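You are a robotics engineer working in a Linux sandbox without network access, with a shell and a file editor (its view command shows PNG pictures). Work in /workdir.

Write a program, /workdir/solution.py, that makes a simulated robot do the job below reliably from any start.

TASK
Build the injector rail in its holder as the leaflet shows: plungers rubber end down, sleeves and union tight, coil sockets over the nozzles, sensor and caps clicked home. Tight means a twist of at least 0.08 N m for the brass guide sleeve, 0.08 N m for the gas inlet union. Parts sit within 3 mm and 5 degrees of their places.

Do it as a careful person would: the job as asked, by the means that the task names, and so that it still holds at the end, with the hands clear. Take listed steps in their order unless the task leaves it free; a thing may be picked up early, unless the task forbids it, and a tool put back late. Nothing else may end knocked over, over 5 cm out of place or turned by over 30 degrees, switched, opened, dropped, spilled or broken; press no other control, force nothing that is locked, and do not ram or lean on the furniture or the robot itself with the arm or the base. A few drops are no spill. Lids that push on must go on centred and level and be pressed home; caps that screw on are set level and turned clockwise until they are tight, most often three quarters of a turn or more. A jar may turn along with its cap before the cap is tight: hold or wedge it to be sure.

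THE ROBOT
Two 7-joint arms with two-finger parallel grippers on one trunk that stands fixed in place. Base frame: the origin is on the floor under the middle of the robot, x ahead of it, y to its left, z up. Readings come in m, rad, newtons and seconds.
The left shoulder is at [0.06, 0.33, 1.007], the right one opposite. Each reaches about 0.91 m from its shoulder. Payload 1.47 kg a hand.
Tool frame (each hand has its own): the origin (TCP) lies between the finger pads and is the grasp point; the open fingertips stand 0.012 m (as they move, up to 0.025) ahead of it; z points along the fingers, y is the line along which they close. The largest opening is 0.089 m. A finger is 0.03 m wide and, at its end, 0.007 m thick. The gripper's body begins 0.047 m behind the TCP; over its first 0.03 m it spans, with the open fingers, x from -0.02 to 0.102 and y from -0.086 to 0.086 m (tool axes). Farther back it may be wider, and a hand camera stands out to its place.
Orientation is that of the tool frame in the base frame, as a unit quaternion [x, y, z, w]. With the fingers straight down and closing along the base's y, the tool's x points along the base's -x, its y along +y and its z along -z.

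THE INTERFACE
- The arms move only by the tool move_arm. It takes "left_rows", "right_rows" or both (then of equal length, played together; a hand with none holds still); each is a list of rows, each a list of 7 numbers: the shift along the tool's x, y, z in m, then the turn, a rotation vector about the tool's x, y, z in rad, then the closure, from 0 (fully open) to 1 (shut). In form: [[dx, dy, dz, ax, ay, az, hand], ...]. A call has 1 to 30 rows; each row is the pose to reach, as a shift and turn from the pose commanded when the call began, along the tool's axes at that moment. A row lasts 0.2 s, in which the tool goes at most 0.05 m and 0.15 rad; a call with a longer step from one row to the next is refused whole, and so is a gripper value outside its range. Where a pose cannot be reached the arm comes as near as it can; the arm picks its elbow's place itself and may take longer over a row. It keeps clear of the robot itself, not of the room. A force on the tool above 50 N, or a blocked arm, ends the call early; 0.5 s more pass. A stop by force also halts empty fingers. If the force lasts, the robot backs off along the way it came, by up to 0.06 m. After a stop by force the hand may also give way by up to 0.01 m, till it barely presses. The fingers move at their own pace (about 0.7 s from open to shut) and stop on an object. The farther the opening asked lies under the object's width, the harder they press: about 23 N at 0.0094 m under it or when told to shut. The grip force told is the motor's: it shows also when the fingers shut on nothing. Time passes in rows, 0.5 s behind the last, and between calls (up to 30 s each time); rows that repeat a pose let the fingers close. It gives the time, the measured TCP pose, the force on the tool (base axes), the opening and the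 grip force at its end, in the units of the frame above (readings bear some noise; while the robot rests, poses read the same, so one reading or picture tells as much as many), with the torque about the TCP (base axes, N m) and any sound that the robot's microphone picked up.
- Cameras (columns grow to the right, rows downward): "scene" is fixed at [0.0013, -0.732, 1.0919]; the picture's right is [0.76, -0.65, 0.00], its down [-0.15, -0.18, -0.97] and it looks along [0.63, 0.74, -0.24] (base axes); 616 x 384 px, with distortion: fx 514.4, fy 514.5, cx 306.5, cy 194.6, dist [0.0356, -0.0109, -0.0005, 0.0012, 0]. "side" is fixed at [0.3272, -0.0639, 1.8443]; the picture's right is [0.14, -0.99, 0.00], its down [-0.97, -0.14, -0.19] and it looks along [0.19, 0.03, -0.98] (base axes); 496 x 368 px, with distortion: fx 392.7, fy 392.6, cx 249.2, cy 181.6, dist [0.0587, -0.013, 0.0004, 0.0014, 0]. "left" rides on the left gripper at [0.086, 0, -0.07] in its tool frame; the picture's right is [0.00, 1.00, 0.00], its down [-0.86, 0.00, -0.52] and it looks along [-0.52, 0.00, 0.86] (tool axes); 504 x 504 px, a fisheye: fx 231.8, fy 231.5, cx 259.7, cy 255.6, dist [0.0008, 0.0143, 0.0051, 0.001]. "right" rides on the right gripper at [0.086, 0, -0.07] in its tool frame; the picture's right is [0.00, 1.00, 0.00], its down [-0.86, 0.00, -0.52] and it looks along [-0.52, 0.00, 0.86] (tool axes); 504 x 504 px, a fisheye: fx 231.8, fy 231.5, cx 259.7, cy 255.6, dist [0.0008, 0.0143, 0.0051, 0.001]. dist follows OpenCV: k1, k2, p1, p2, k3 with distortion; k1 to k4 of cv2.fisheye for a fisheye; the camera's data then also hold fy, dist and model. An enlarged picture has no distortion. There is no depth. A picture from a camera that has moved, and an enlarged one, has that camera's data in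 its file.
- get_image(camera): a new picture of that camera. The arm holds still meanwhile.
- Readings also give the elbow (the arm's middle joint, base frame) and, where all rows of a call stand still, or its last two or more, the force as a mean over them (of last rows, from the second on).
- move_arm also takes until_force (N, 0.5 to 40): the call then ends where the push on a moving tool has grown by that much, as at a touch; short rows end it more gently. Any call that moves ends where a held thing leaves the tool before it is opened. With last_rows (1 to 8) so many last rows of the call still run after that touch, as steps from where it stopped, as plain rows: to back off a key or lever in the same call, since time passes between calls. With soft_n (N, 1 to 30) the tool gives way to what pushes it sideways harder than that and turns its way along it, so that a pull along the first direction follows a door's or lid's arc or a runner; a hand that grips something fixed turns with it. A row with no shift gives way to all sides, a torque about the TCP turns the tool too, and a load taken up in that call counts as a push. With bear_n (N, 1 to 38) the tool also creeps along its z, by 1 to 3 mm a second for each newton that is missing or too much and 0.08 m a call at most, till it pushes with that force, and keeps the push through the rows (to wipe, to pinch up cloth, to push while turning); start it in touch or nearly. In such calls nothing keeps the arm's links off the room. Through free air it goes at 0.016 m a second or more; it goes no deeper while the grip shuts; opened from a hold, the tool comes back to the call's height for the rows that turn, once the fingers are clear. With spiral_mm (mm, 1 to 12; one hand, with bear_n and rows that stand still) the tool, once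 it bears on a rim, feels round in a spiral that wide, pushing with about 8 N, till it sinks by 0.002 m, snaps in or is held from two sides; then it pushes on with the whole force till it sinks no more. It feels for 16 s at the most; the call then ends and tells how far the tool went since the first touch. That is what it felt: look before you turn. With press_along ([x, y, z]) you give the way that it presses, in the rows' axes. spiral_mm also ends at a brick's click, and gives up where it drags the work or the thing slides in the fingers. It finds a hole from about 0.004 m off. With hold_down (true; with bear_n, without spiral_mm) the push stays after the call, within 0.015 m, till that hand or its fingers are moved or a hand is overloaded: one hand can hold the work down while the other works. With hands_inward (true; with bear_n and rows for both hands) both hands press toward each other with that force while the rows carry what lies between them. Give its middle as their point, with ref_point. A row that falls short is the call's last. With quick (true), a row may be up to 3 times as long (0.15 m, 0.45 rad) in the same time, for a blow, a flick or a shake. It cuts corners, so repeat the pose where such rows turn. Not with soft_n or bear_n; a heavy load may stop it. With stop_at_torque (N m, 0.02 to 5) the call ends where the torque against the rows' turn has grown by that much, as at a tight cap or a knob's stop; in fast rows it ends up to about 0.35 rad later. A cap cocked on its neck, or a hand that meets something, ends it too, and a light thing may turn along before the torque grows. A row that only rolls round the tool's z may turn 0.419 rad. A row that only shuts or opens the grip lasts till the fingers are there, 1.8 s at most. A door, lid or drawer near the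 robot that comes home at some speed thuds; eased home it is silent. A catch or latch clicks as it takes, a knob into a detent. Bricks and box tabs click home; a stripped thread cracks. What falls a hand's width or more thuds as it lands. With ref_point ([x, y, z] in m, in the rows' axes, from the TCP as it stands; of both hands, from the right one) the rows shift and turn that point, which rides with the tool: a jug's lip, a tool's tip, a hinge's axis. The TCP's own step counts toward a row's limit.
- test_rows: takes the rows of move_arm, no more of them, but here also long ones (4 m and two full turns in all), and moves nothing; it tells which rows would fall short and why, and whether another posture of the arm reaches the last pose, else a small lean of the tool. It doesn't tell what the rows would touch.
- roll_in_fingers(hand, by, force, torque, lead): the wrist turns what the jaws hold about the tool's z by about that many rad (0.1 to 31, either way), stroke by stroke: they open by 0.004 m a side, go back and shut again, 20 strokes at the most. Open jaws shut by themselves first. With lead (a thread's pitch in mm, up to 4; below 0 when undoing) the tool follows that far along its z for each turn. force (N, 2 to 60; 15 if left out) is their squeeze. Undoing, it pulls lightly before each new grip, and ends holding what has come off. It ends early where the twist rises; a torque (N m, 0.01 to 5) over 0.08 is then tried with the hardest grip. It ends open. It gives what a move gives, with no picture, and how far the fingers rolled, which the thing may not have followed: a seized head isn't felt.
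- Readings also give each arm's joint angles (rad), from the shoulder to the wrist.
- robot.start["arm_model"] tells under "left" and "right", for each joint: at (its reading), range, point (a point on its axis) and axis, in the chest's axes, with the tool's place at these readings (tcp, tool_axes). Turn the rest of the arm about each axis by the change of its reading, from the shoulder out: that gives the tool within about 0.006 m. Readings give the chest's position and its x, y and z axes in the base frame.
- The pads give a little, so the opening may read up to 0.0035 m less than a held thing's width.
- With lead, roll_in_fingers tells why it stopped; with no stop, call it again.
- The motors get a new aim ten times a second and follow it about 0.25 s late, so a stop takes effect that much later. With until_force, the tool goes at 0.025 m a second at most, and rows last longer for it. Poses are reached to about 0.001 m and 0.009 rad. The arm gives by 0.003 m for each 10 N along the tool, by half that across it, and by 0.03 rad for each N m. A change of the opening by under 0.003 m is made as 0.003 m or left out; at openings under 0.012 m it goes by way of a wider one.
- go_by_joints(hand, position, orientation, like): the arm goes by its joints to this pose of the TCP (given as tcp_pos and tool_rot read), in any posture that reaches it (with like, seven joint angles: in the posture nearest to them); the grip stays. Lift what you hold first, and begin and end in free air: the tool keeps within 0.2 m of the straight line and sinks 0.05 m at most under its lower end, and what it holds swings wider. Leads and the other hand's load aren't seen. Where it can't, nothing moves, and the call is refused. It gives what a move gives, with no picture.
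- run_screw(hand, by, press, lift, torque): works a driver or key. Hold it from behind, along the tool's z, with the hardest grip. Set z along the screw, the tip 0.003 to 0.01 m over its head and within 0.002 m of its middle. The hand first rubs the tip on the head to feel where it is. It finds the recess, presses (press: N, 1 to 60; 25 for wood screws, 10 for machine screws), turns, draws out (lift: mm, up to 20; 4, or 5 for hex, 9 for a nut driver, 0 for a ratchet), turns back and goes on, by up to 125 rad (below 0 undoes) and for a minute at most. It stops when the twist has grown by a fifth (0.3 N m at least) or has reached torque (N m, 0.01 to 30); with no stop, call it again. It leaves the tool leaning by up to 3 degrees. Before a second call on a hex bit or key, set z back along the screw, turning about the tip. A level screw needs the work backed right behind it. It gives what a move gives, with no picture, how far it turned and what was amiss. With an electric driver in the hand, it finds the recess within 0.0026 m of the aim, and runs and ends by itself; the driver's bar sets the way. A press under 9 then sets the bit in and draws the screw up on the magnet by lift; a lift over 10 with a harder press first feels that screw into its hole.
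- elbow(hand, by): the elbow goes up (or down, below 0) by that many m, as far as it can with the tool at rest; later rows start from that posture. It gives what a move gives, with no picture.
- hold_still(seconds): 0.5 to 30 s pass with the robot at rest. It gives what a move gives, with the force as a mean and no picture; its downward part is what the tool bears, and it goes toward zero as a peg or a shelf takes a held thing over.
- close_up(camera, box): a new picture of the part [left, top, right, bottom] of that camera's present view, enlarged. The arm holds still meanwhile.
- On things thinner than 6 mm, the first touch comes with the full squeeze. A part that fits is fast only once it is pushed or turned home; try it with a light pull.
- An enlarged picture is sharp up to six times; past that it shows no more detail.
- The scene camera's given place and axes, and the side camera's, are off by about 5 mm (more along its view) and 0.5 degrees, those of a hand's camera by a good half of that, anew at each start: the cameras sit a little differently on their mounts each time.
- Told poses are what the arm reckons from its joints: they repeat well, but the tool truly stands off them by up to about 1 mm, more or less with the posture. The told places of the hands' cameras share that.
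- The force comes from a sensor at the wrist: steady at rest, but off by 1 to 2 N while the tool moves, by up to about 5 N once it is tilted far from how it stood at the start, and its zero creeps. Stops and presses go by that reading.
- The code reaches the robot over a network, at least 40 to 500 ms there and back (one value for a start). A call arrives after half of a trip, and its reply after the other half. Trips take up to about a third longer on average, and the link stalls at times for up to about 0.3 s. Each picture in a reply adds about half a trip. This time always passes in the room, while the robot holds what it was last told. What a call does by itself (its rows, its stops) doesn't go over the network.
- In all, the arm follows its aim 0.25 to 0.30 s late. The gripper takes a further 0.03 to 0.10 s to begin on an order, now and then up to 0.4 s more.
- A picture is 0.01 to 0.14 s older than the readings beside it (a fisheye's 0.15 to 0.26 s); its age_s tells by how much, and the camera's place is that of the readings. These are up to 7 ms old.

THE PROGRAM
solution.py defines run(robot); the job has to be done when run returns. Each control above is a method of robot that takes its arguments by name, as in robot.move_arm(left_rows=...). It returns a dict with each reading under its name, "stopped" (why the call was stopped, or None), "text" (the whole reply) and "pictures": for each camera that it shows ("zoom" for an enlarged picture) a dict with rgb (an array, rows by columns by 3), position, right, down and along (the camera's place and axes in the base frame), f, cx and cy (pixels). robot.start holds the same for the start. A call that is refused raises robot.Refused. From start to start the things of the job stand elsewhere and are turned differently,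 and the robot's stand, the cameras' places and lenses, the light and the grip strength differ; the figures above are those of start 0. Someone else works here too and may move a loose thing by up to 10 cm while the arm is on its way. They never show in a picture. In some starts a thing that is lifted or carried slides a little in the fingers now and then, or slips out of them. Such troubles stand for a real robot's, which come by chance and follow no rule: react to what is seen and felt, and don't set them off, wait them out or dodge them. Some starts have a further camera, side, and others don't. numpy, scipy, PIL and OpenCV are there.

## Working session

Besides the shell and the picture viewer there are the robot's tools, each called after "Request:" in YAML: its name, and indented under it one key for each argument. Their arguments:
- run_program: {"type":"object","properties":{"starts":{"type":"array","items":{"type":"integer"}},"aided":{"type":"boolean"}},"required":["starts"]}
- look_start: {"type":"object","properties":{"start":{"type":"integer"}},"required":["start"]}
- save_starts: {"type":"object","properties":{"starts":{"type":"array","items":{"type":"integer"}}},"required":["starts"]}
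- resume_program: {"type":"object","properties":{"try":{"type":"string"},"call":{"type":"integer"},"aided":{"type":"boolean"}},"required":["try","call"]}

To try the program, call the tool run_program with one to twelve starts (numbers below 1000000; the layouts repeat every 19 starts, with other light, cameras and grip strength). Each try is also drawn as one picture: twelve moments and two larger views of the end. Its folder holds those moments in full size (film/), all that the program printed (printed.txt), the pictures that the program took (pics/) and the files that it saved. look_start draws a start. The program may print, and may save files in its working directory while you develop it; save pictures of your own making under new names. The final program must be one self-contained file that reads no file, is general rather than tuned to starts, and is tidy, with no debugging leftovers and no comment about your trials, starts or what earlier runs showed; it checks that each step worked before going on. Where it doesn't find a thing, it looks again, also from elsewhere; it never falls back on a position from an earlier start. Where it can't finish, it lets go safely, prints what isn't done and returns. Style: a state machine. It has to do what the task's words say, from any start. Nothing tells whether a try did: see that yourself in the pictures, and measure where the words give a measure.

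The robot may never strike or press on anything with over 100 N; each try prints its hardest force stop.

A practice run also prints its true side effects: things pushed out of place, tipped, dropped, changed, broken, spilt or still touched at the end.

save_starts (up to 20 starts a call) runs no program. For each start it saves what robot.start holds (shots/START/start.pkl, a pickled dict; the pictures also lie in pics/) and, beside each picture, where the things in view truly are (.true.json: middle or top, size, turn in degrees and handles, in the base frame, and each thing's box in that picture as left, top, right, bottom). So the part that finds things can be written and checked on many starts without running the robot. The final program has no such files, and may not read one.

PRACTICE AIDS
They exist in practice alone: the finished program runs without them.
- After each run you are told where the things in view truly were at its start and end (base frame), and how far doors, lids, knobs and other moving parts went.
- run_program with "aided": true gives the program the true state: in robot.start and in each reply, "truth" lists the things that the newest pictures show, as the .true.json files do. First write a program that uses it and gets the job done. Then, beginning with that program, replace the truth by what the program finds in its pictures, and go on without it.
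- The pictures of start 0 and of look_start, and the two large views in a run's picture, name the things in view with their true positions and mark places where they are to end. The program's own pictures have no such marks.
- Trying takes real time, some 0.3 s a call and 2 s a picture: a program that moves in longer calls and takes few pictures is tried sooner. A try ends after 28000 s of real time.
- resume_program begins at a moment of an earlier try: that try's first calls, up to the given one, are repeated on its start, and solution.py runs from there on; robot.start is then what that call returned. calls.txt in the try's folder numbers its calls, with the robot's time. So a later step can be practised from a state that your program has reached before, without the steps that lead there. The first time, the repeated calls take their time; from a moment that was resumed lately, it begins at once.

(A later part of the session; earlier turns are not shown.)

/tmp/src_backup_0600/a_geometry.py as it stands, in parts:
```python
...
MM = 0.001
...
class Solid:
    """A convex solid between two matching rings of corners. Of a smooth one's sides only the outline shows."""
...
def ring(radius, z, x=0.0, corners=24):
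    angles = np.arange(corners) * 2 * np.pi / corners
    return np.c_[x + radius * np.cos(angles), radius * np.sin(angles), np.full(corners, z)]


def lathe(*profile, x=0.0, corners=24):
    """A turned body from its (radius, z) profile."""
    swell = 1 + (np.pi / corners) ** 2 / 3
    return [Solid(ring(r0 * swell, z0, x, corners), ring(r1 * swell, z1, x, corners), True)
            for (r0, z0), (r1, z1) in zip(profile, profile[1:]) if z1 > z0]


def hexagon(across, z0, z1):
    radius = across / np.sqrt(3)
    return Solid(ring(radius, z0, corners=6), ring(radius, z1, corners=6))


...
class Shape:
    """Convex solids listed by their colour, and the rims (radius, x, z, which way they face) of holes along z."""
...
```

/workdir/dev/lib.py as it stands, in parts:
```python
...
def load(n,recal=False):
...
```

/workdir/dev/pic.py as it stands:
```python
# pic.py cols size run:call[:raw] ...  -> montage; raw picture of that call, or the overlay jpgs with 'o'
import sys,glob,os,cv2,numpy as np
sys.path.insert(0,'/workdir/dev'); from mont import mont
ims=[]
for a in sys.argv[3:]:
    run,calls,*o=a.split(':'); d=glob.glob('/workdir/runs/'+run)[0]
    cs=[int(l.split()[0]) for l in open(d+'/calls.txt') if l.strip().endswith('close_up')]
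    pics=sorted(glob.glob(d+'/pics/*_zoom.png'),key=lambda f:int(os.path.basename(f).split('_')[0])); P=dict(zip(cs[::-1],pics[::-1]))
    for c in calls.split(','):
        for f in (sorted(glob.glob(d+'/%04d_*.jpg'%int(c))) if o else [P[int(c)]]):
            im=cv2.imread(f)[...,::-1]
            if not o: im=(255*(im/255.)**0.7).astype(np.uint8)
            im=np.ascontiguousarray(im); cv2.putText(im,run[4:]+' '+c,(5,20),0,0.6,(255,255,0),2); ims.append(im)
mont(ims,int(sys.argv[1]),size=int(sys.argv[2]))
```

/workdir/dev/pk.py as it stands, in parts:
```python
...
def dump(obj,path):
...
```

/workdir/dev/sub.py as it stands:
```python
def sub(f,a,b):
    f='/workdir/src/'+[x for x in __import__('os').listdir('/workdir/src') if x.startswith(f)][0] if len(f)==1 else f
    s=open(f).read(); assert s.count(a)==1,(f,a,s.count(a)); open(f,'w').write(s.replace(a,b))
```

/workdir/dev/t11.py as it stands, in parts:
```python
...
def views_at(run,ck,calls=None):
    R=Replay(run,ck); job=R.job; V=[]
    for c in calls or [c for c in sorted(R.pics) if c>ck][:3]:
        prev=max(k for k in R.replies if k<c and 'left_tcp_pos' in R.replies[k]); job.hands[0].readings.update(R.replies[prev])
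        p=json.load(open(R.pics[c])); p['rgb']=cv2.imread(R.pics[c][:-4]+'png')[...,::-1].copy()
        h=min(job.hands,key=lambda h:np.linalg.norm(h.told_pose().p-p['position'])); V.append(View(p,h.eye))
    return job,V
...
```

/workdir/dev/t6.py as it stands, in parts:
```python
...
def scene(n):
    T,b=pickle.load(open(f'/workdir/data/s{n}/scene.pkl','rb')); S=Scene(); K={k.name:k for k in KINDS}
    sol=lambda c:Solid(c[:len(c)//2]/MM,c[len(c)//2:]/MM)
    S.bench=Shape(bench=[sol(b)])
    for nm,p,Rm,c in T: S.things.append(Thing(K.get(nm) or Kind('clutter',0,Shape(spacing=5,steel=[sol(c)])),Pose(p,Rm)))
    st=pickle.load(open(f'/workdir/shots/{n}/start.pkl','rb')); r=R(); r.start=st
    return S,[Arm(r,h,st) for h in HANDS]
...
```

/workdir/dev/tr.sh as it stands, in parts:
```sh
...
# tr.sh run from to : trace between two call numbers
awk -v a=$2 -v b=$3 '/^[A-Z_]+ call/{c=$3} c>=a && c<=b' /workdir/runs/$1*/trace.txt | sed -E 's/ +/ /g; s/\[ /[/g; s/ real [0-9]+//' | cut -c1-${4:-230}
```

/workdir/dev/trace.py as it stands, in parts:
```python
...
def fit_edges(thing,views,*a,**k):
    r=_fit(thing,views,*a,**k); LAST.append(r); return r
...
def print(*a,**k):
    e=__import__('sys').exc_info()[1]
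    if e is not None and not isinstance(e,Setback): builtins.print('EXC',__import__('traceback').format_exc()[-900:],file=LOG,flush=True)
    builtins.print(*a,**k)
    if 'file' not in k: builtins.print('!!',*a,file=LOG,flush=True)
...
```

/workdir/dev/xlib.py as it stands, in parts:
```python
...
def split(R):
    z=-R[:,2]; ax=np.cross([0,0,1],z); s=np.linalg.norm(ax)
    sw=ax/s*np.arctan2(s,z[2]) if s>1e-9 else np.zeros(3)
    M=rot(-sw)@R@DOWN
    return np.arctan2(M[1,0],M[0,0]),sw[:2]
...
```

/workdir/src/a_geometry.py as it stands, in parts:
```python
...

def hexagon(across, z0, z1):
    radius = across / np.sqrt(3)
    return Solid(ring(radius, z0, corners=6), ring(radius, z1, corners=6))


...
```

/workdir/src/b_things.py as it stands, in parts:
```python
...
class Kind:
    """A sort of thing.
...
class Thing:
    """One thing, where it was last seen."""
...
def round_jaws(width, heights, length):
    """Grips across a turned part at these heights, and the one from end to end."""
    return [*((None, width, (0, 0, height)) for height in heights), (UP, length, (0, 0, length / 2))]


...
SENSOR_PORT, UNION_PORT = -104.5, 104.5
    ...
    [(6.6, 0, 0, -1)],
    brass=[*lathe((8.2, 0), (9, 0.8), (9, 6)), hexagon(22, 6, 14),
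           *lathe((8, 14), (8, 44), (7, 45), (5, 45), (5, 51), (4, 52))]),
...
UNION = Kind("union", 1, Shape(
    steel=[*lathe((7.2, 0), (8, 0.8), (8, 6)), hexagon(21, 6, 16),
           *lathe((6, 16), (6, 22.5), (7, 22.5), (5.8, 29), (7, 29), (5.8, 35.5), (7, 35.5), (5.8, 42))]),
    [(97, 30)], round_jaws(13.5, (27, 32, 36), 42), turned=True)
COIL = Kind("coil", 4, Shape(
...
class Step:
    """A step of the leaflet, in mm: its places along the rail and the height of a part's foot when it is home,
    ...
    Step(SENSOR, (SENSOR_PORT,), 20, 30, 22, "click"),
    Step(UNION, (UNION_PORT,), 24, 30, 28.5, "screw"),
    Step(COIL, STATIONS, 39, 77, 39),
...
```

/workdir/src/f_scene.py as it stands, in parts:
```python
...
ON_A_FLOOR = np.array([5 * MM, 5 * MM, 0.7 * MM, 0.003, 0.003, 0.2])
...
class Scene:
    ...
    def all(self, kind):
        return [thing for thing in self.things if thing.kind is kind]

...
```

View /workdir/pics/t.png

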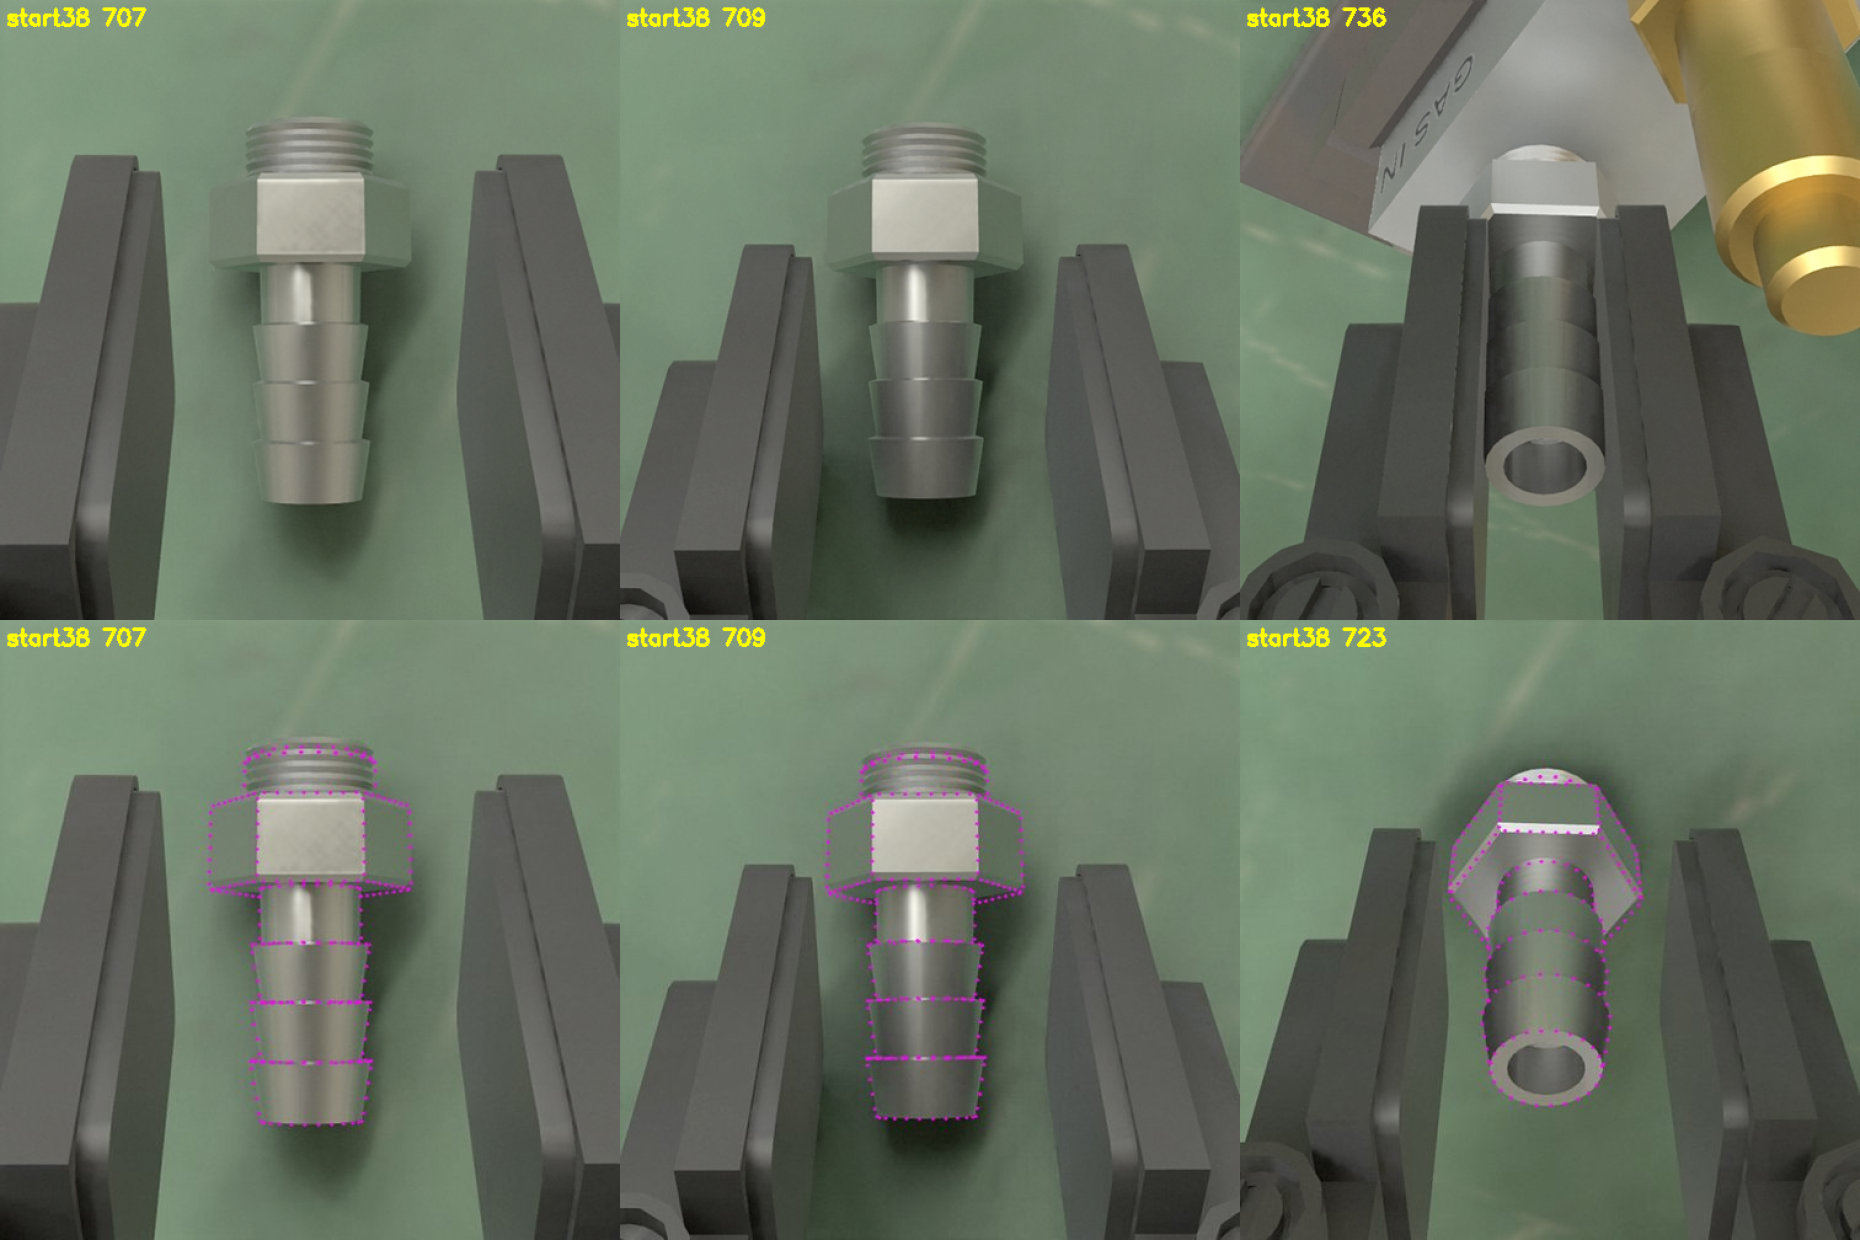

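```bash
cd /workdir; cat dev/pk.py; cat > dev/t12.py <<'E'
# collect union views with poses
exec(open('/workdir/dev/t11.py').read().split("if __name__")[0])
data=[]
for d in sorted(glob.glob('/workdir/runs/030_*'))+sorted(glob.glob('/workdir/runs/031_*')):
    run=os.path.basename(d); L=open(d+'/trace.txt').read().split('\n')
    for i,l in enumerate(L):
        if l.startswith('APPROACH') and ' union ' in l:
            ck=int(l.split()[2]); 
            if not os.path.exists(d+'/ck%d.pkl'%ck): continue
            cs=sorted(int(os.path.basename(f)[:4]) for f in glob.glob(d+'/*_approach_union*')+glob.glob(d+'/*_grasp_union*'))
            cs=[c for c in cs if ck<c<ck+22][:2]
            if len(cs)<2 or cs[1]-cs[0]>4: continue
            job,V=views_at(run,ck,cs); u=job.scene.all(UNION)[0]
            t,s=fit_edges(u,V,ON_A_FLOOR)
            print(run,ck,cs,'%.2f'%s,np.degrees(t.tilt).round(),flush=True)
            for v in V: v.pose,v.tool; v.eye=None
            if s>0.5: data.append((t.pose,V))
pickle.dump(data,open('/tmp/union.pkl','wb'))
E
python dev/t12.py
```

```text
import pickle,sys,types,os,io,time
_KN={id(k):k.name for k in KINDS}; _SN={id(k.shape):k.name for k in KINDS}; _K={k.name:k for k in KINDS}
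def dump(obj,path):
    m=sys.modules.get(__name__)
    if m is None or getattr(m,'Pose',None) is not Pose:
        m=types.ModuleType(__name__); m.__dict__.update(globals()); sys.modules[__name__]=m
    class P(pickle.Pickler):
        def persistent_id(s,o):
            if id(o) in _KN: return 'K'+_KN[id(o)]
            if id(o) in _SN: return 'S'+_SN[id(o)]
            if type(o).__name__=='Counting': return 'R'
            if isinstance(o,dict) and 'rgb' in o and 'along' in o: return 'N'
            if o is UP: return 'U'
    with open(path,'wb') as f: P(f).dump(obj)
def undump(path,robot=None):
    class U(pickle.Unpickler):
        def persistent_load(s,i): return _K[i[1:]] if i[0]=='K' else _K[i[1:]].shape if i[0]=='S' else robot if i=='R' else UP if i=='U' else None
        def find_class(s,mod,name):
            if not mod.startswith(('numpy','scipy','builtins','collections','_codecs','copyreg','functools')) and name.split('.')[0] in globals():
                o=globals()[name.split('.')[0]]
                for p in name.split('.')[1:]: o=getattr(o,p)
                return o
            return super().find_class(mod,name)
    return U(open(path,'rb')).load()
def bright(rgb): return (255*(rgb/255.)**0.7).astype(np.uint8)
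def draw(v,things,scale=1):
    im=cv2.resize(bright(v.rgb),None,fx=scale,fy=scale,interpolation=cv2.INTER_CUBIC)
    for t in things:
        P=t.pose.to_world(t.shape.edges_seen(t.pose.to_local(v.pose.p))[0])
        for u in (v.project(P)+0.5)*scale-0.5:
            if np.abs(u).max()<5000: cv2.circle(im,tuple(int(a) for a in np.round(u*4)),3,(255,0,255),-1,cv2.LINE_AA,2)
    return im
030_start20 417 [420, 422] 0.66 97.0
030_start20 431 [437, 439] 0.66 97.0
030_start20 448 [454, 456] 0.69 0.0
030_start23 463 [469, 471] 0.68 97.0
030_start23 480 [484, 486] 0.71 97.0
030_start23 495 [500, 502] 0.67 0.0
030_start24 393 [399, 401] 0.64 97.0
030_start24 410 [418, 420] 0.63 0.0
030_start27 442 [447, 449] 0.74 97.0
030_start27 458 [461, 463] 0.65 0.0
030_start28 382 [385, 387] 0.71 97.0
030_start28 396 [399, 401] 0.62 0.0
030_start32 348 [351, 353] 0.80 97.0
030_start32 362 [368, 370] 0.67 97.0
030_start32 379 [382, 384] 0.65 0.0
030_start33 409 [414, 416] 0.61 97.0
030_start33 425 [429, 431] 0.73 97.0
030_start33 440 [447, 449] 0.64 0.0
030_start34 441 [449, 451] 0.69 97.0
030_start34 460 [468, 470] 0.61 0.0
030_start35 435 [440, 442] 0.69 97.0
030_start35 451 [457, 459] 0.67 97.0
030_start35 468 [475, 477] 0.65 0.0
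030_start36 373 [376, 378] 0.70 97.0
030_start36 387 [390, 392] 0.63 0.0
031_start38 685 [692, 694] 0.61 97.0
031_start38 703 [707, 709] 0.73 97.0
031_start38 718 [721, 723] 0.64 0.0
031_start48 560 [565, 567] 0.68 97.0
031_start48 576 [581, 583] 0.65 97.0
031_start48 592 [598, 600] 0.63 0.0
031_start49 511 [518, 520] 0.68 97.0
031_start49 529 [535, 537] 0.66 97.0
031_start49 546 [549, 551] 0.62 0.0
031_start56 586 [593, 595] 0.70 97.0
031_start56 604 [607, 609] 0.65 0.0
```

```bash
cd /workdir; cat > dev/t13.py <<'E'
exec(open('/workdir/dev/lib.py').read())
data=pickle.load(open('/tmp/union.pkl','rb'))[::2]+pickle.load(open('/tmp/union.pkl','rb'))[5::6]
P=dict(foot=0.0,tr=8,across=21,h0=6,h1=16,ch=0.6,neck=6,b0=22.5,pitch=6.5,r0=7,r1=5.8,hole=4)
def hexc(across,z0,z1,ch):
    R=across/np.sqrt(3); r=R-ch*2/np.sqrt(3); g=lambda a,z: ring(a,z,corners=6)
    return [Solid(g(r,z0),g(R,z0+ch)),Solid(g(R,z0+ch),g(R,z1-ch)),Solid(g(R,z1-ch),g(r,z1))]
def kind(p):
    b=[(p['neck'],p['h1']),(p['neck'],p['b0'])]
    for i in range(3): b+=[(p['r0'],p['b0']+i*p['pitch']),(p['r1'],p['b0']+(i+1)*p['pitch'])]
    return Kind('union',1,Shape([(p['hole'],0,b[-1][1],1)],steel=[*lathe((p['tr']-.8,p['foot']),(p['tr'],p['foot']+.8),(p['tr'],p['h0'])),*hexc(p['across'],p['h0'],p['h1'],p['ch']),*lathe(*b)]))
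poses=[d[0] for d in data]
def score(p,keep=False):
    k=kind(p); S=[]
    for i,(pose,(_,V)) in enumerate(zip(poses,data)):
        t,s=fit_edges(Thing(k,pose),V,np.array([1*MM,1*MM,1*MM,.01,.01,.05]),reach=1.9*MM); S.append(s)
        if keep: poses[i]=t.pose
    return np.mean(S)
t=time.time(); best=score(P,True); print(best,time.time()-t,flush=True)
for step in (0.5,0.25,0.12):
    for name in P:
        for sg in (-1,1):
            moved=False
            while True:
                q=dict(P); q[name]+=sg*step*(0.4 if name in('pitch','r0','r1','neck','ch') else 1)
                s=score(q)
                if s>best+0.0005: P,best,moved=q,s,True
                else: break
            if moved: break
    best=score(P,True); print(round(best,3),{k:round(v,2) for k,v in P.items()},flush=True)
E
python dev/t13.py
```

```text
0.7154737427622516 0.9230759143829346
0.74 {'foot': -1.0, 'tr': 8, 'across': 21, 'h0': 6, 'h1': 16, 'ch': 0.8, 'neck': 6, 'b0': 22.5, 'pitch': 6.5, 'r0': 6.8, 'r1': 5.8, 'hole': 4}
0.745 {'foot': -0.75, 'tr': 8, 'across': 21, 'h0': 6, 'h1': 16, 'ch': 0.7, 'neck': 6, 'b0': 22.75, 'pitch': 6.4, 'r0': 6.8, 'r1': 5.8, 'hole': 4}
0.748 {'foot': -0.87, 'tr': 7.88, 'across': 21, 'h0': 6, 'h1': 16, 'ch': 0.7, 'neck': 6, 'b0': 22.75, 'pitch': 6.4, 'r0': 6.8, 'r1': 5.8, 'hole': 4}
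```

```bash
cd /workdir; for r in 49 40 44 45 48; do echo == $r; tail -14 runs/031_start$r/trace.txt | sed -E 's/ +/ /g; s/\[ /[/g; s/ real [0-9]+//' | cut -c1-200 | grep -v "^!! \(s, cpu\|Not\)"; done
```

```text
== 49
SEARCH call 557 t 1220
 found [] doubts []
 found [] doubts []
 anyhow 0.39 [0.87 0.3 0.04] 58
 found [] doubts [array([0.87, 0.3 , 0.04]), array([0.86, 0.29, 0.04])]
 found [] doubts []
 found [] doubts []
 found [('union', array([0.87, -0.1 , 0.01]), 97)] doubts 
PLAN call 615 t 1315
PLAN call 615 t 1315
!! There is no way to bring a union to its seat.
FINISH call 615 t 1315
== 40
 measure sensor share 0.80 n 1 first 0.80 d [-0.1 -0.03 -0.26] [-0. 0. 0.16]
ALIGN call 484 t 1194
 CHAOS at [0.21 -0.15 26.07]
!! align: a sensor was dropped on purpose
RECOVER call 486 t 1199
SEARCH call 488 t 1203
 anyhow 0.53 [0.56 0.26 0.02] 48
 found [('sensor', array([0.56, 0.26, 0.02]), 48)] doubts 
PLAN call 497 t 1216
PLAN call 497 t 1216
!! There is no way to bring a sensor to its seat.
FINISH call 497 t 1216
== 44
PLAN call 963 t 1799
APPROACH call 963 t 1799 coil [0.67 0.02 0.02] tilt 0 right jaws 0 lean -10 open 42.0 -> [0.48 0.12 0. ]
 measure coil share 0.82 n 1 first 0.82 d [0.06 0.72 1.03] [0.03 0. 0.18]
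GRASP call 966 t 1828
 measure coil share 0.78 n 1 first 0.78 d [-1.38 -0.01 0.95] [-0.01 -0.02 0.01]
PUT_DOWN call 970 t 1834
 measure coil load share 0.82 n 1 first 0.82 d [-0.43 0.6 -0.26] [0.15 -0.47 0.04]
 measure coil share 0.82 n 1 first 0.82 d [1.16 0.27 0.43] [-0.03 -0.01 -0.21]
PLAN call 977 t 1844
PLAN call 977 t 1844
!! There is no way to bring a plunger to its seat.
FINISH call 977 t 1844
== 45
 508 move_arm {'until_force': 5} TOUCH w12.0 [0.9 -0.2 0. ] [0.41 -0.46 0.31] [-0.03 -0.56 0. ]
 measure plunger load share 0.91 n 1 first 0.91 d [0.15 -0.28 0.03] [-0.12 -0.53 -0. ]
FASTEN call 509 t 825
 510 move_arm {} w18.9 [0.9 0. -0.4] 
 511 move_arm {} w18.9 [0.9 0.1 -0.6] 
VERIFY call 511 t 827
 work share 0.77 [-0.07 0.04 0.35] [0. -0. 0.06]
 measure plunger share 0.84 n 1 first 0.84 d [-0.05 0.06 -0.69] [-0.03 -0.06 0.34]
PLAN call 512 t 827
PLAN call 512 t 827
!! There is no way to bring a plunger to its seat.
FINISH call 512 t 827
== 48
 978 move_arm {'bear_n': 8, 'spiral_mm': 3.5} the right tool went since the first touch: [-0.0007, -0.0003, -0.0055] heard: snap stopped in row 3 (right hand): it sank and bears again, or is held from
 measure cap load share 0.88 n 1 first 0.88 d [-0.02 -0.06 -0.37] [0.02 0.26 -0. ]
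FASTEN call 979 t 2427
 980 move_arm {} w26.8 [0. -0.2 0.7] 
 981 move_arm {} w26.8 [-0.2 -0.3 0.5] 
VERIFY call 981 t 2431
 work share 0.70 [-0.16 0.12 -0.21] [-0. 0.01 0.03]
 measure cap share 0.86 n 1 first 0.86 d [-0.32 0.11 0.94] [0.03 -0.13 -0.19]
PLAN call 982 t 2431
PLAN call 982 t 2431
!! There is no way to bring a cap to its seat.
FINISH call 982 t 2431
```

```bash
cd /workdir; python - <<'E'
exec(open('dev/sub.py').read())
sub('b','''    steel=[*lathe((7.2, 0), (8, 0.8), (8, 6)), hexagon(21, 6, 16),
           *lathe((6, 16), (6, 22.5), (7, 22.5), (5.8, 29), (7, 29), (5.8, 35.5), (7, 35.5), (5.8, 42))]),
    [(97, 30)], round_jaws(13.5, (27, 32, 36), 42), turned=True)''','''    [(4, 0, 43, 1)],
    steel=[*lathe((7.1, 0), (7.9, 0.8), (7.9, 7)), *hexagon(21, 7, 17), *lathe((6, 17), (6, 23.8)),
           *(barb for z in (23.8, 30.2, 36.6) for barb in lathe((6.8, z), (5.8, z + 6.4)))]),
    [(97, 30)], round_jaws(13.5, (28, 33, 37), 43), turned=True)''')
sub('a','''def hexagon(across, z0, z1):
    radius = across / np.sqrt(3)
    return Solid(ring(radius, z0, corners=6), ring(radius, z1, corners=6))
''','''def hexagon(across, z0, z1, chamfer=0.7):
    profile = (across - 2 * chamfer, z0), (across, z0 + chamfer), (across, z1 - chamfer), (across - 2 * chamfer, z1)
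    rings = [ring(width / np.sqrt(3), z, corners=6) for width, z in profile]
    return [Solid(low, high) for low, high in zip(rings, rings[1:])]
''')
sub('b','hexagon(22, 6, 14),','*hexagon(22, 6, 14),')
sub('b','Step(UNION, (UNION_PORT,), 24, 30, 28.5, "screw")','Step(UNION, (UNION_PORT,), 23, 30, 28, "screw")')
E
for r in 40 44 45 48; do ls runs/031_start$r/*search* | tail -3;  done; grep -n "found \[(" runs/031_start4[458]/trace.txt | cut -c1-160
```

```text
runs/031_start40/0497_search_119.jpg
runs/031_start40/0497_search_120.jpg
runs/031_start40/0497_search_121.jpg
runs/031_start44/0910_search_276.jpg
runs/031_start44/0910_search_277.jpg
runs/031_start44/0910_search_278.jpg
runs/031_start45/0493_search_114.jpg
runs/031_start45/0493_search_115.jpg
runs/031_start45/0493_search_116.jpg
runs/031_start48/0939_search_240.jpg
runs/031_start48/0939_search_241.jpg
runs/031_start48/0939_search_242.jpg
runs/031_start44/trace.txt:42:    found [('plunger', array([0.53, 0.11, 0.01]), 93)] doubts 
runs/031_start44/trace.txt:300:    found [('plunger', array([0.51, 0.06, 0.01]), 93)] doubts 
runs/031_start45/trace.txt:14:    found [('rail', array([ 0.57, -0.01,  0.02]), 0)] doubts 
runs/031_start45/trace.txt:27:    found [('rail', array([ 0.63, -0.  ,  0.03]), 34)] doubts 
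runs/031_start45/trace.txt:37:    found [('rail', array([ 0.63, -0.  ,  0.03]), 29)] doubts 
runs/031_start45/trace.txt:48:    found [('rail', array([ 0.63, -0.  ,  0.03]), 27)] doubts 
runs/031_start45/trace.txt:62:    found [('rail', array([ 0.47, -0.  ,  0.01]), 0)] doubts 
runs/031_start45/trace.txt:74:    found [('rail', array([ 0.55, -0.  ,  0.02]), 0)] doubts 
runs/031_start45/trace.txt:117:    found [('plunger', array([0.65, 0.09, 0.06]), 0)] doubts 
runs/031_start45/trace.txt:171:    found [('plunger', array([ 0.89, -0.23,  0.01]), 90)] doubts 
runs/031_start45/trace.txt:220:    found [('plunger', array([ 0.5 , -0.09,  0.01]), 90)] doubts 
runs/031_start45/trace.txt:233:    found [('plunger', array([ 0.5 , -0.04,  0.02]), 0)] doubts 
runs/031_start48/trace.txt:130:    found [('sleeve', array([ 0.54, -0.18,  0.01]), 96)] doubts 
runs/031_start48/trace.txt:150:    found [('sleeve', array([0.57, 0.01, 0.01]), 96)] doubts 
runs/031_start48/trace.txt:186:    found [('sleeve', array([ 0.44, -0.23,  0.01]), 96)] doubts 
runs/031_start48/trace.txt:303:    found [('sensor', array([0.45, 0.09, 0.01]), 90)] doubts 
runs/031_start48/trace.txt:443:    found [('coil', array([0.58, 0.44, 0.01]), 180)] doubts 
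runs/031_start48/trace.txt:473:    found [('coil', array([0.57, 0.46, 0.01]), 180)] doubts 
runs/031_start48/trace.txt:485:    found [('coil', array([0.42, 0.02, 0.01]), 180)] doubts 
runs/031_start48/trace.txt:515:    found [('coil', array([ 0.51, -0.12,  0.02]), 0)] doubts 
runs/031_start48/trace.txt:527:    found [('coil', array([ 0.51, -0.  ,  0.01]), 90)] doubts 
runs/031_start48/trace.txt:596:    found [('cap', array([0.68, 0.09, 0.01]), 148)] doubts 
```

```bash
cd /workdir; python dev/pic.py 3 480 031_start40:497:o 031_start44:910:o 031_start45:493:o 031_start48:939:o && echo ok
```

```text
ok
```

View /workdir/pics/t.png

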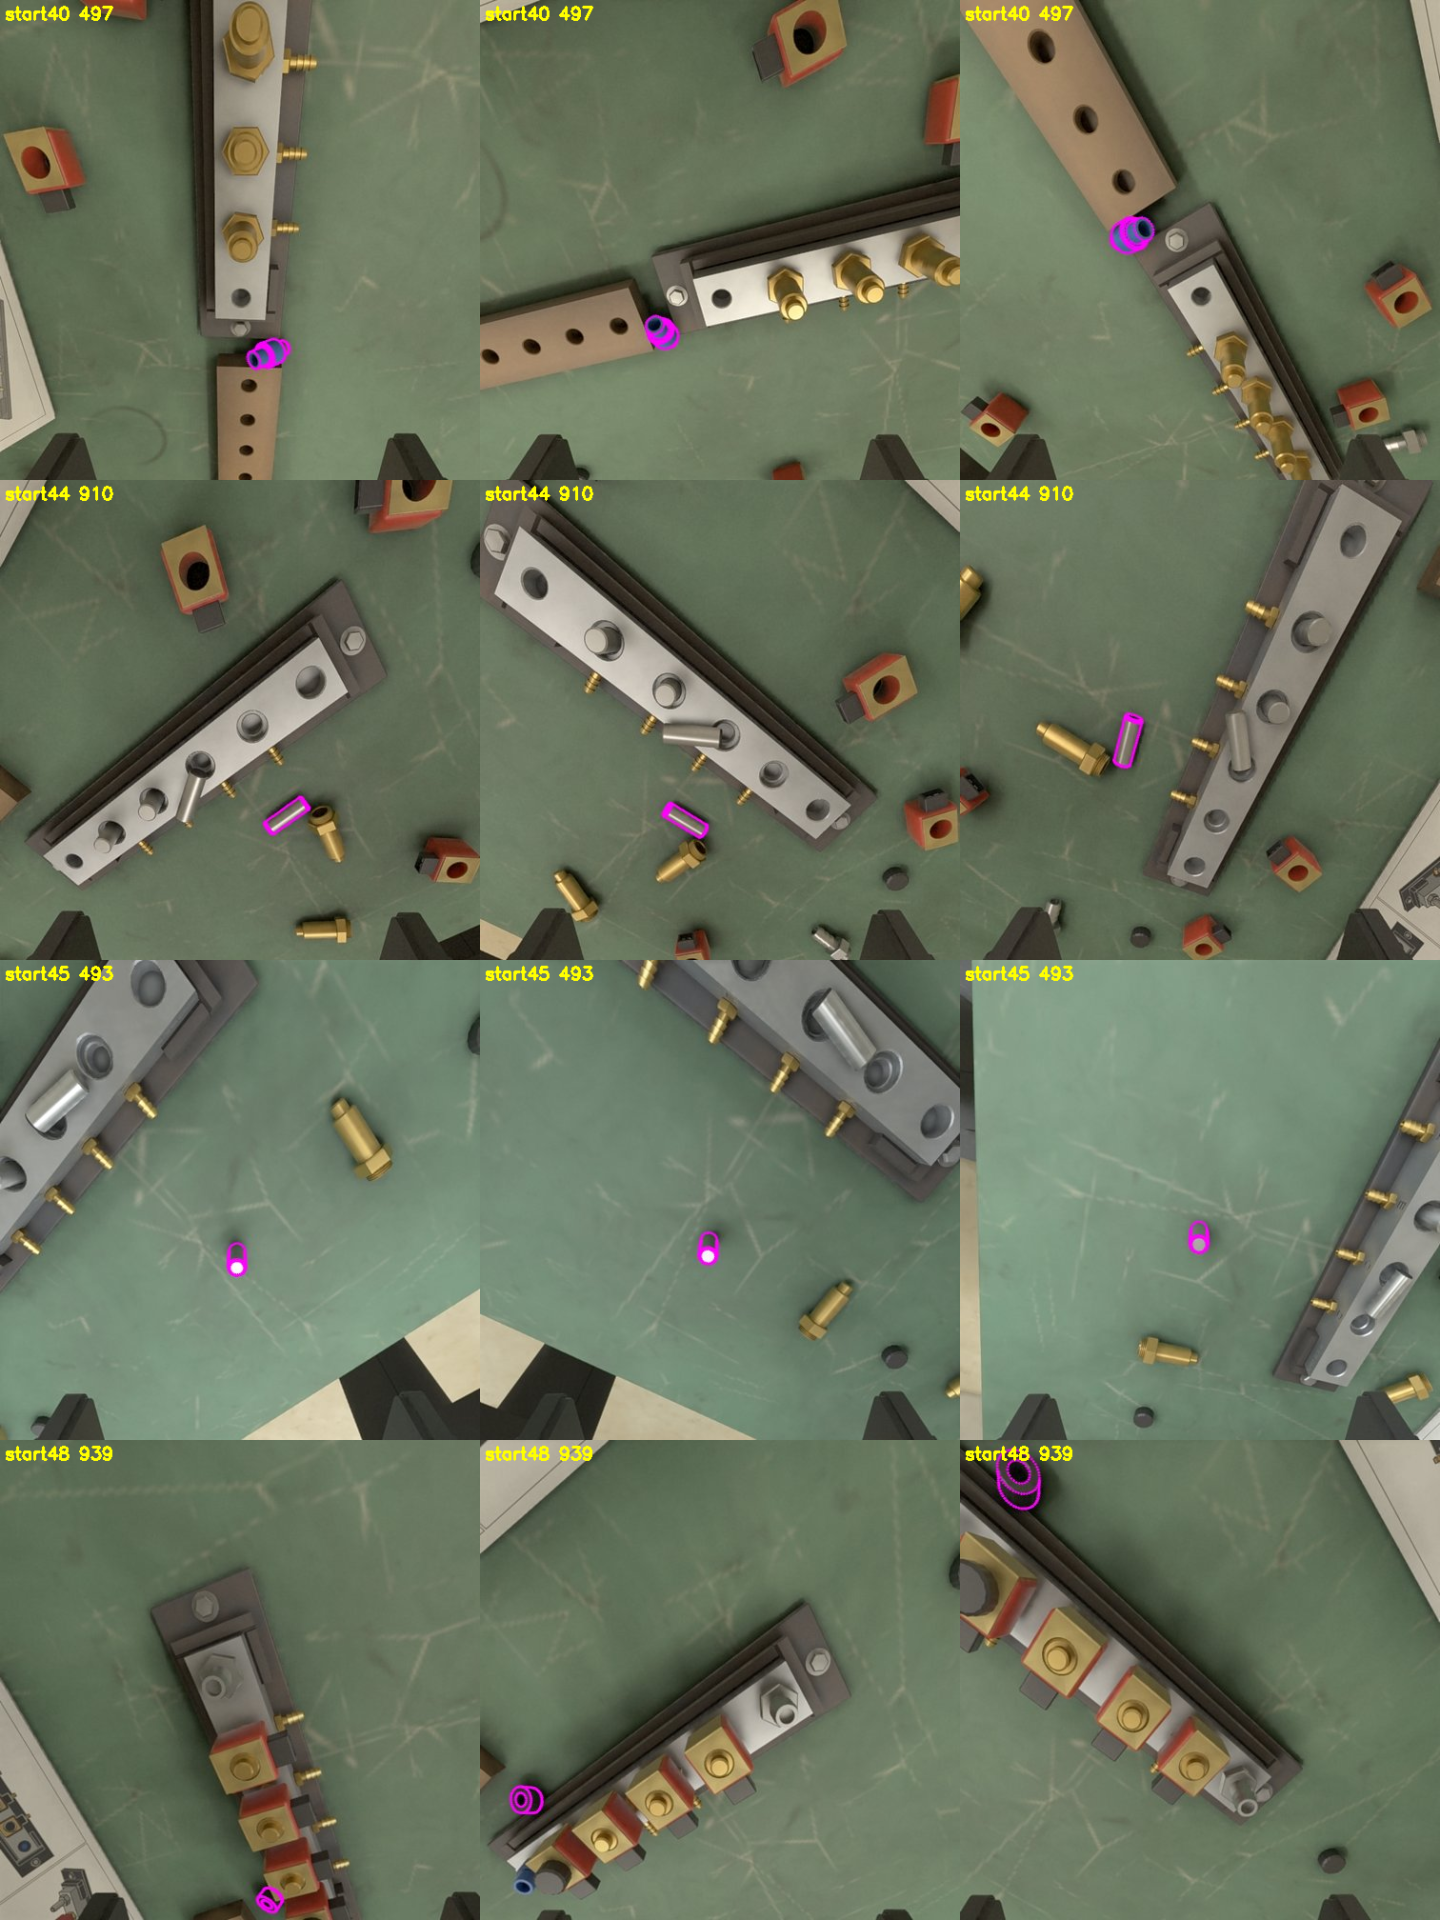

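```bash
cd /workdir; grep -A60 "ALIGN call 1[0-9][0-9] " runs/031_start44/trace.txt | sed -n '28,75p' | sed -E 's/ +/ /g; s/\[ /[/g; s/ real [0-9]+//' | cut -c1-170; echo; sed -n '160,232p' runs/031_start45/trace.txt | sed -E 's/ +/ /g; s/\[ /[/g; s/ real [0-9]+//' | cut -c1-170
```

```text
PLAN call 142 t 235
APPROACH call 142 t 235 plunger [0.66 0.3 0.03] tilt 0 left jaws 0 lean 0 open 26.0 -> plunger B
 measure plunger share 0.91 n 1 first 0.91 d [-0.01 0.25 -0.04] [0. 0. 0.21]
GRASP call 145 t 238
 measure plunger share 0.92 n 1 first 0.92 d [-0.01 0.12 -0.24] [0. -0.01 0.57]
ALIGN call 149 t 244
 measure plunger load share 0.93 n 1 first 0.93 d [0.05 0.28 -0.36] [0.32 0.18 0. ]
 work share 0.86 [0.2 -0.3 -0.24] [-0.01 -0. -0.09]
 measure plunger load share 0.93 n 1 first 0.93 d [0.13 0.21 0.15] [0.25 -0.07 0. ]
 work share 0.88 [0.16 -0.08 -0.39] [-0. 0. -0.01]
INSERT call 154 t 250
 155 move_arm {'until_force': 5} TOUCH w12.0 [-0.6 0.1 0. ] [0.8 -0.24 0.41] [0.28 -0.29 0. ]
 measure plunger load share 0.93 n 1 first 0.93 d [-0.05 -0.01 -0.26] [-0.02 -0.2 -0. ]
FASTEN call 156 t 252
 157 move_arm {} w18.8 [-0.3 0.2 0.1] 
 158 move_arm {} w18.8 [-0.6 0.3 -0.4] 
VERIFY call 158 t 255
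 work share 0.88 [0.1 0.39 0.22] [-0. 0. -0.01]
 measure plunger share 0.92 n 1 first 0.92 d [0.22 0.79 -0.31] [0.13 0.06 0.46]
PLAN call 159 t 255
APPROACH call 159 t 255 plunger [0.63 0.43 0.02] tilt 0 left jaws 0 lean 0 open 26.0 -> plunger C
 measure plunger share 0.83 n 1 first 0.83 d [-0.27 0.52 -0.1 ] [-0.01 0.03 -1.1 ]
GRASP call 162 t 258
 measure plunger share 0.87 n 1 first 0.87 d [-0.17 0.02 -0.37] [-0. 0.02 1.04]
ALIGN call 166 t 264
 CHAOS at [-0.24 0.84 43.38]
!! align: a plunger was dropped on purpose
RECOVER call 169 t 273
SEARCH call 171 t 276
 anyhow 0.17 [0.57 0.11 0.03] 3
 found [] doubts [array([0.57, 0.11, 0.03]), array([0.57, 0.11, 0.03])]
 anyhow 0.18 [0.56 0.1 0.01] 89
 found [] doubts [array([0.56, 0.1 , 0.01]), array([0.57, 0.11, 0.03])]
 anyhow 0.19 [0.57 0.11 0.03] 10
 found [] doubts [array([0.57, 0.11, 0.03]), array([0.57, 0.11, 0.03])]
 found in seat [('plunger', array([0.59, 0.08, 0.05]), 7)]
 found [] doubts 
PLAN call 211 t 349
APPROACH call 211 t 349 plunger [0.59 0.08 0.05] tilt 7 left jaws 0 lean 0 open 26.0 -> [0.46 0.18 0. ]
 measure plunger share 0.36 n 1 first 0.36 d [0. 0. 0.] [0. 0. 0.]
!! approach: a plunger is not where it was
RECOVER call 218 t 365
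SEARCH call 220 t 368
 anyhow 0.22 [0.57 0.11 0.03] 14
 found [] doubts [array([0.57, 0.11, 0.03]), array([0.57, 0.1 , 0.03])]
 anyhow 0.20 [0.56 0.1 0.01] 88
 found [] doubts [array([0.57, 0.11, 0.03]), array([0.56, 0.1 , 0.01])]
 anyhow 0.20 [0.57 0.1 0.03] 25

 measure plunger share 0.84 n 1 first 0.84 d [-0.49 0.84 -0.6 ] [-0.04 0.09 1.03]
GRASP call 340 t 570
 measure plunger share 0.88 n 1 first 0.88 d [0.3 -0.6 -0.17] [-0.03 0.01 -1.9 ]
ALIGN call 344 t 575
 CHAOS at [0.06 -0.31 56.84]
!! align: a plunger was dropped on purpose
RECOVER call 348 t 586
SEARCH call 350 t 589
 found [] doubts []
 found [] doubts []
 found [] doubts []
 found [('plunger', array([0.89, -0.23, 0.01]), 90)] doubts 
PLAN call 390 t 652
APPROACH call 390 t 652 plunger [0.73 0.06 0.02] tilt 0 left jaws 0 lean 10 open 26.0 -> [0.48 -0.02 0. ]
 measure plunger share 0.83 n 1 first 0.83 d [0.46 0.3 0.16] [-0.07 0.02 0.54]
GRASP call 393 t 659
 measure plunger share 0.88 n 1 first 0.88 d [-0.11 -0.16 -0.15] [-0.27 0.02 1.73]
PUT_DOWN call 397 t 665
 measure plunger load share 0.89 n 1 first 0.89 d [0.2 0.16 -0.57] [0.36 0.31 0.1 ]
 401 move_arm {'until_force': 4} TOUCH w12.0 [0.8 -0.5 1.1] 
 measure plunger share 0.79 n 1 first 0.79 d [-0.37 0.17 0.07] [-0.07 -0.01 0.41]
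PLAN call 404 t 675
APPROACH call 404 t 675 plunger [0.48 -0.02 0.02] tilt 0 left jaws 0 lean 0 open 26.0 -> plunger C
 measure plunger share 0.87 n 1 first 0.87 d [-0.04 -0.31 0.15] [0.03 -0.01 1.26]
GRASP call 406 t 676
 measure plunger share 0.86 n 1 first 0.86 d [-0.22 -0.05 0.16] [0.01 -0.02 -0.06]
ALIGN call 410 t 682
 measure plunger load share 0.84 n 1 first 0.84 d [0.29 0.23 -0.17] [0.42 0.01 0. ]
 work share 0.82 [0.39 -0.42 -0.2 ] [-0. 0. -0.]
!! align: the left hand did not get to its goal: out of reach
RECOVER call 415 t 688
PUT_DOWN call 417 t 692
 measure plunger load share 0.89 n 1 first 0.89 d [-0.14 -0.12 -0.69] [-0.04 -1.38 -0. ]
 421 move_arm {'until_force': 4} TOUCH w12.0 [0.6 -0.4 0.8] 
 measure plunger share 0.84 n 1 first 0.84 d [0.15 0.14 0.39] [-0.02 -0.04 0.72]
PLAN call 424 t 700
APPROACH call 424 t 700 plunger [0.52 -0.04 0.02] tilt 0 left jaws 0 lean 0 open 26.0 -> plunger C
 measure plunger share 0.85 n 1 first 0.85 d [0.09 0.15 0.17] [-0.01 -0.02 -1.97]
GRASP call 426 t 702
 measure plunger share 0.88 n 1 first 0.88 d [-0.53 -0.01 -0.14] [0.01 0. 1.45]
ALIGN call 430 t 708
 measure plunger load share 0.91 n 1 first 0.91 d [0.58 0.34 0.06] [0.31 0.22 -0. ]
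 work share 0.85 [0.3 0.28 0.17] [-0.01 -0. -0.02]
!! align: the left hand did not get to its goal: out of reach
RECOVER call 435 t 713
PUT_DOWN call 437 t 717
 measure plunger load share 0.83 n 1 first 0.83 d [0.95 0.04 -0.43] [-0.05 5.62 0.01]
 441 move_arm {'until_force': 4} TOUCH w11.5 [0.3 -0.4 0.6] 
 measure plunger share 0.87 n 1 first 0.87 d [0.57 0.02 0.3 ] [0.19 -0.05 1.8 ]
PLAN call 444 t 726
APPROACH call 444 t 726 plunger [0.52 -0.02 0.02] tilt 0 left jaws 0 lean 0 open 26.0 -> plunger C
 measure plunger share 0.87 n 1 first 0.87 d [-0.09 -0.53 0.21] [-0.01 -0.01 -1.41]
GRASP call 446 t 727
 measure plunger share 0.85 n 1 first 0.85 d [-0.17 0.39 0.12] [-0.01 -0.01 2.44]
ALIGN call 450 t 733
 CHAOS at [0.3 -35.62 42.82]
!! align: a plunger was dropped on purpose
RECOVER call 452 t 736
SEARCH call 454 t 738
 anyhow 0.37 [0.5 -0.09 0.01] 91
 found [('plunger', array([0.5 , -0.09, 0.01]), 90)] doubts 
PLAN call 464 t 754
APPROACH call 464 t 754 plunger [0.5 -0.09 0.01] tilt 90 right jaws 0 lean -35 open 26.0 -> [0.5 -0.04 0. ]
 measure plunger share 0.70 n 1 first 0.70 d [-0.09 2.75 -0.29] [-0.02 -0.02 -0.02]
 measure sleeve share 0.84 n 1 first 0.84 d [0.48 -0.2 -0.1 ] [-0.16 -0.01 -0.19]
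GRASP call 471 t 772
 measure plunger share 0.78 n 1 first 0.78 d [0.21 -0.2 -0.04] [0.06 -0. 0.08]
PUT_DOWN call 475 t 777
 measure plunger load share 0.74 n 8 first 0.71 d [0.06 0.12 6.32] [0.02 15.6 0.05]
 measure plunger share 0.15 n 1 first 0.15 d [0. 0. 0.] [0. 0. 0.]
!! put_down: a plunger did not stay as it was set down
RECOVER call 482 t 787
SEARCH call 484 t 792
```

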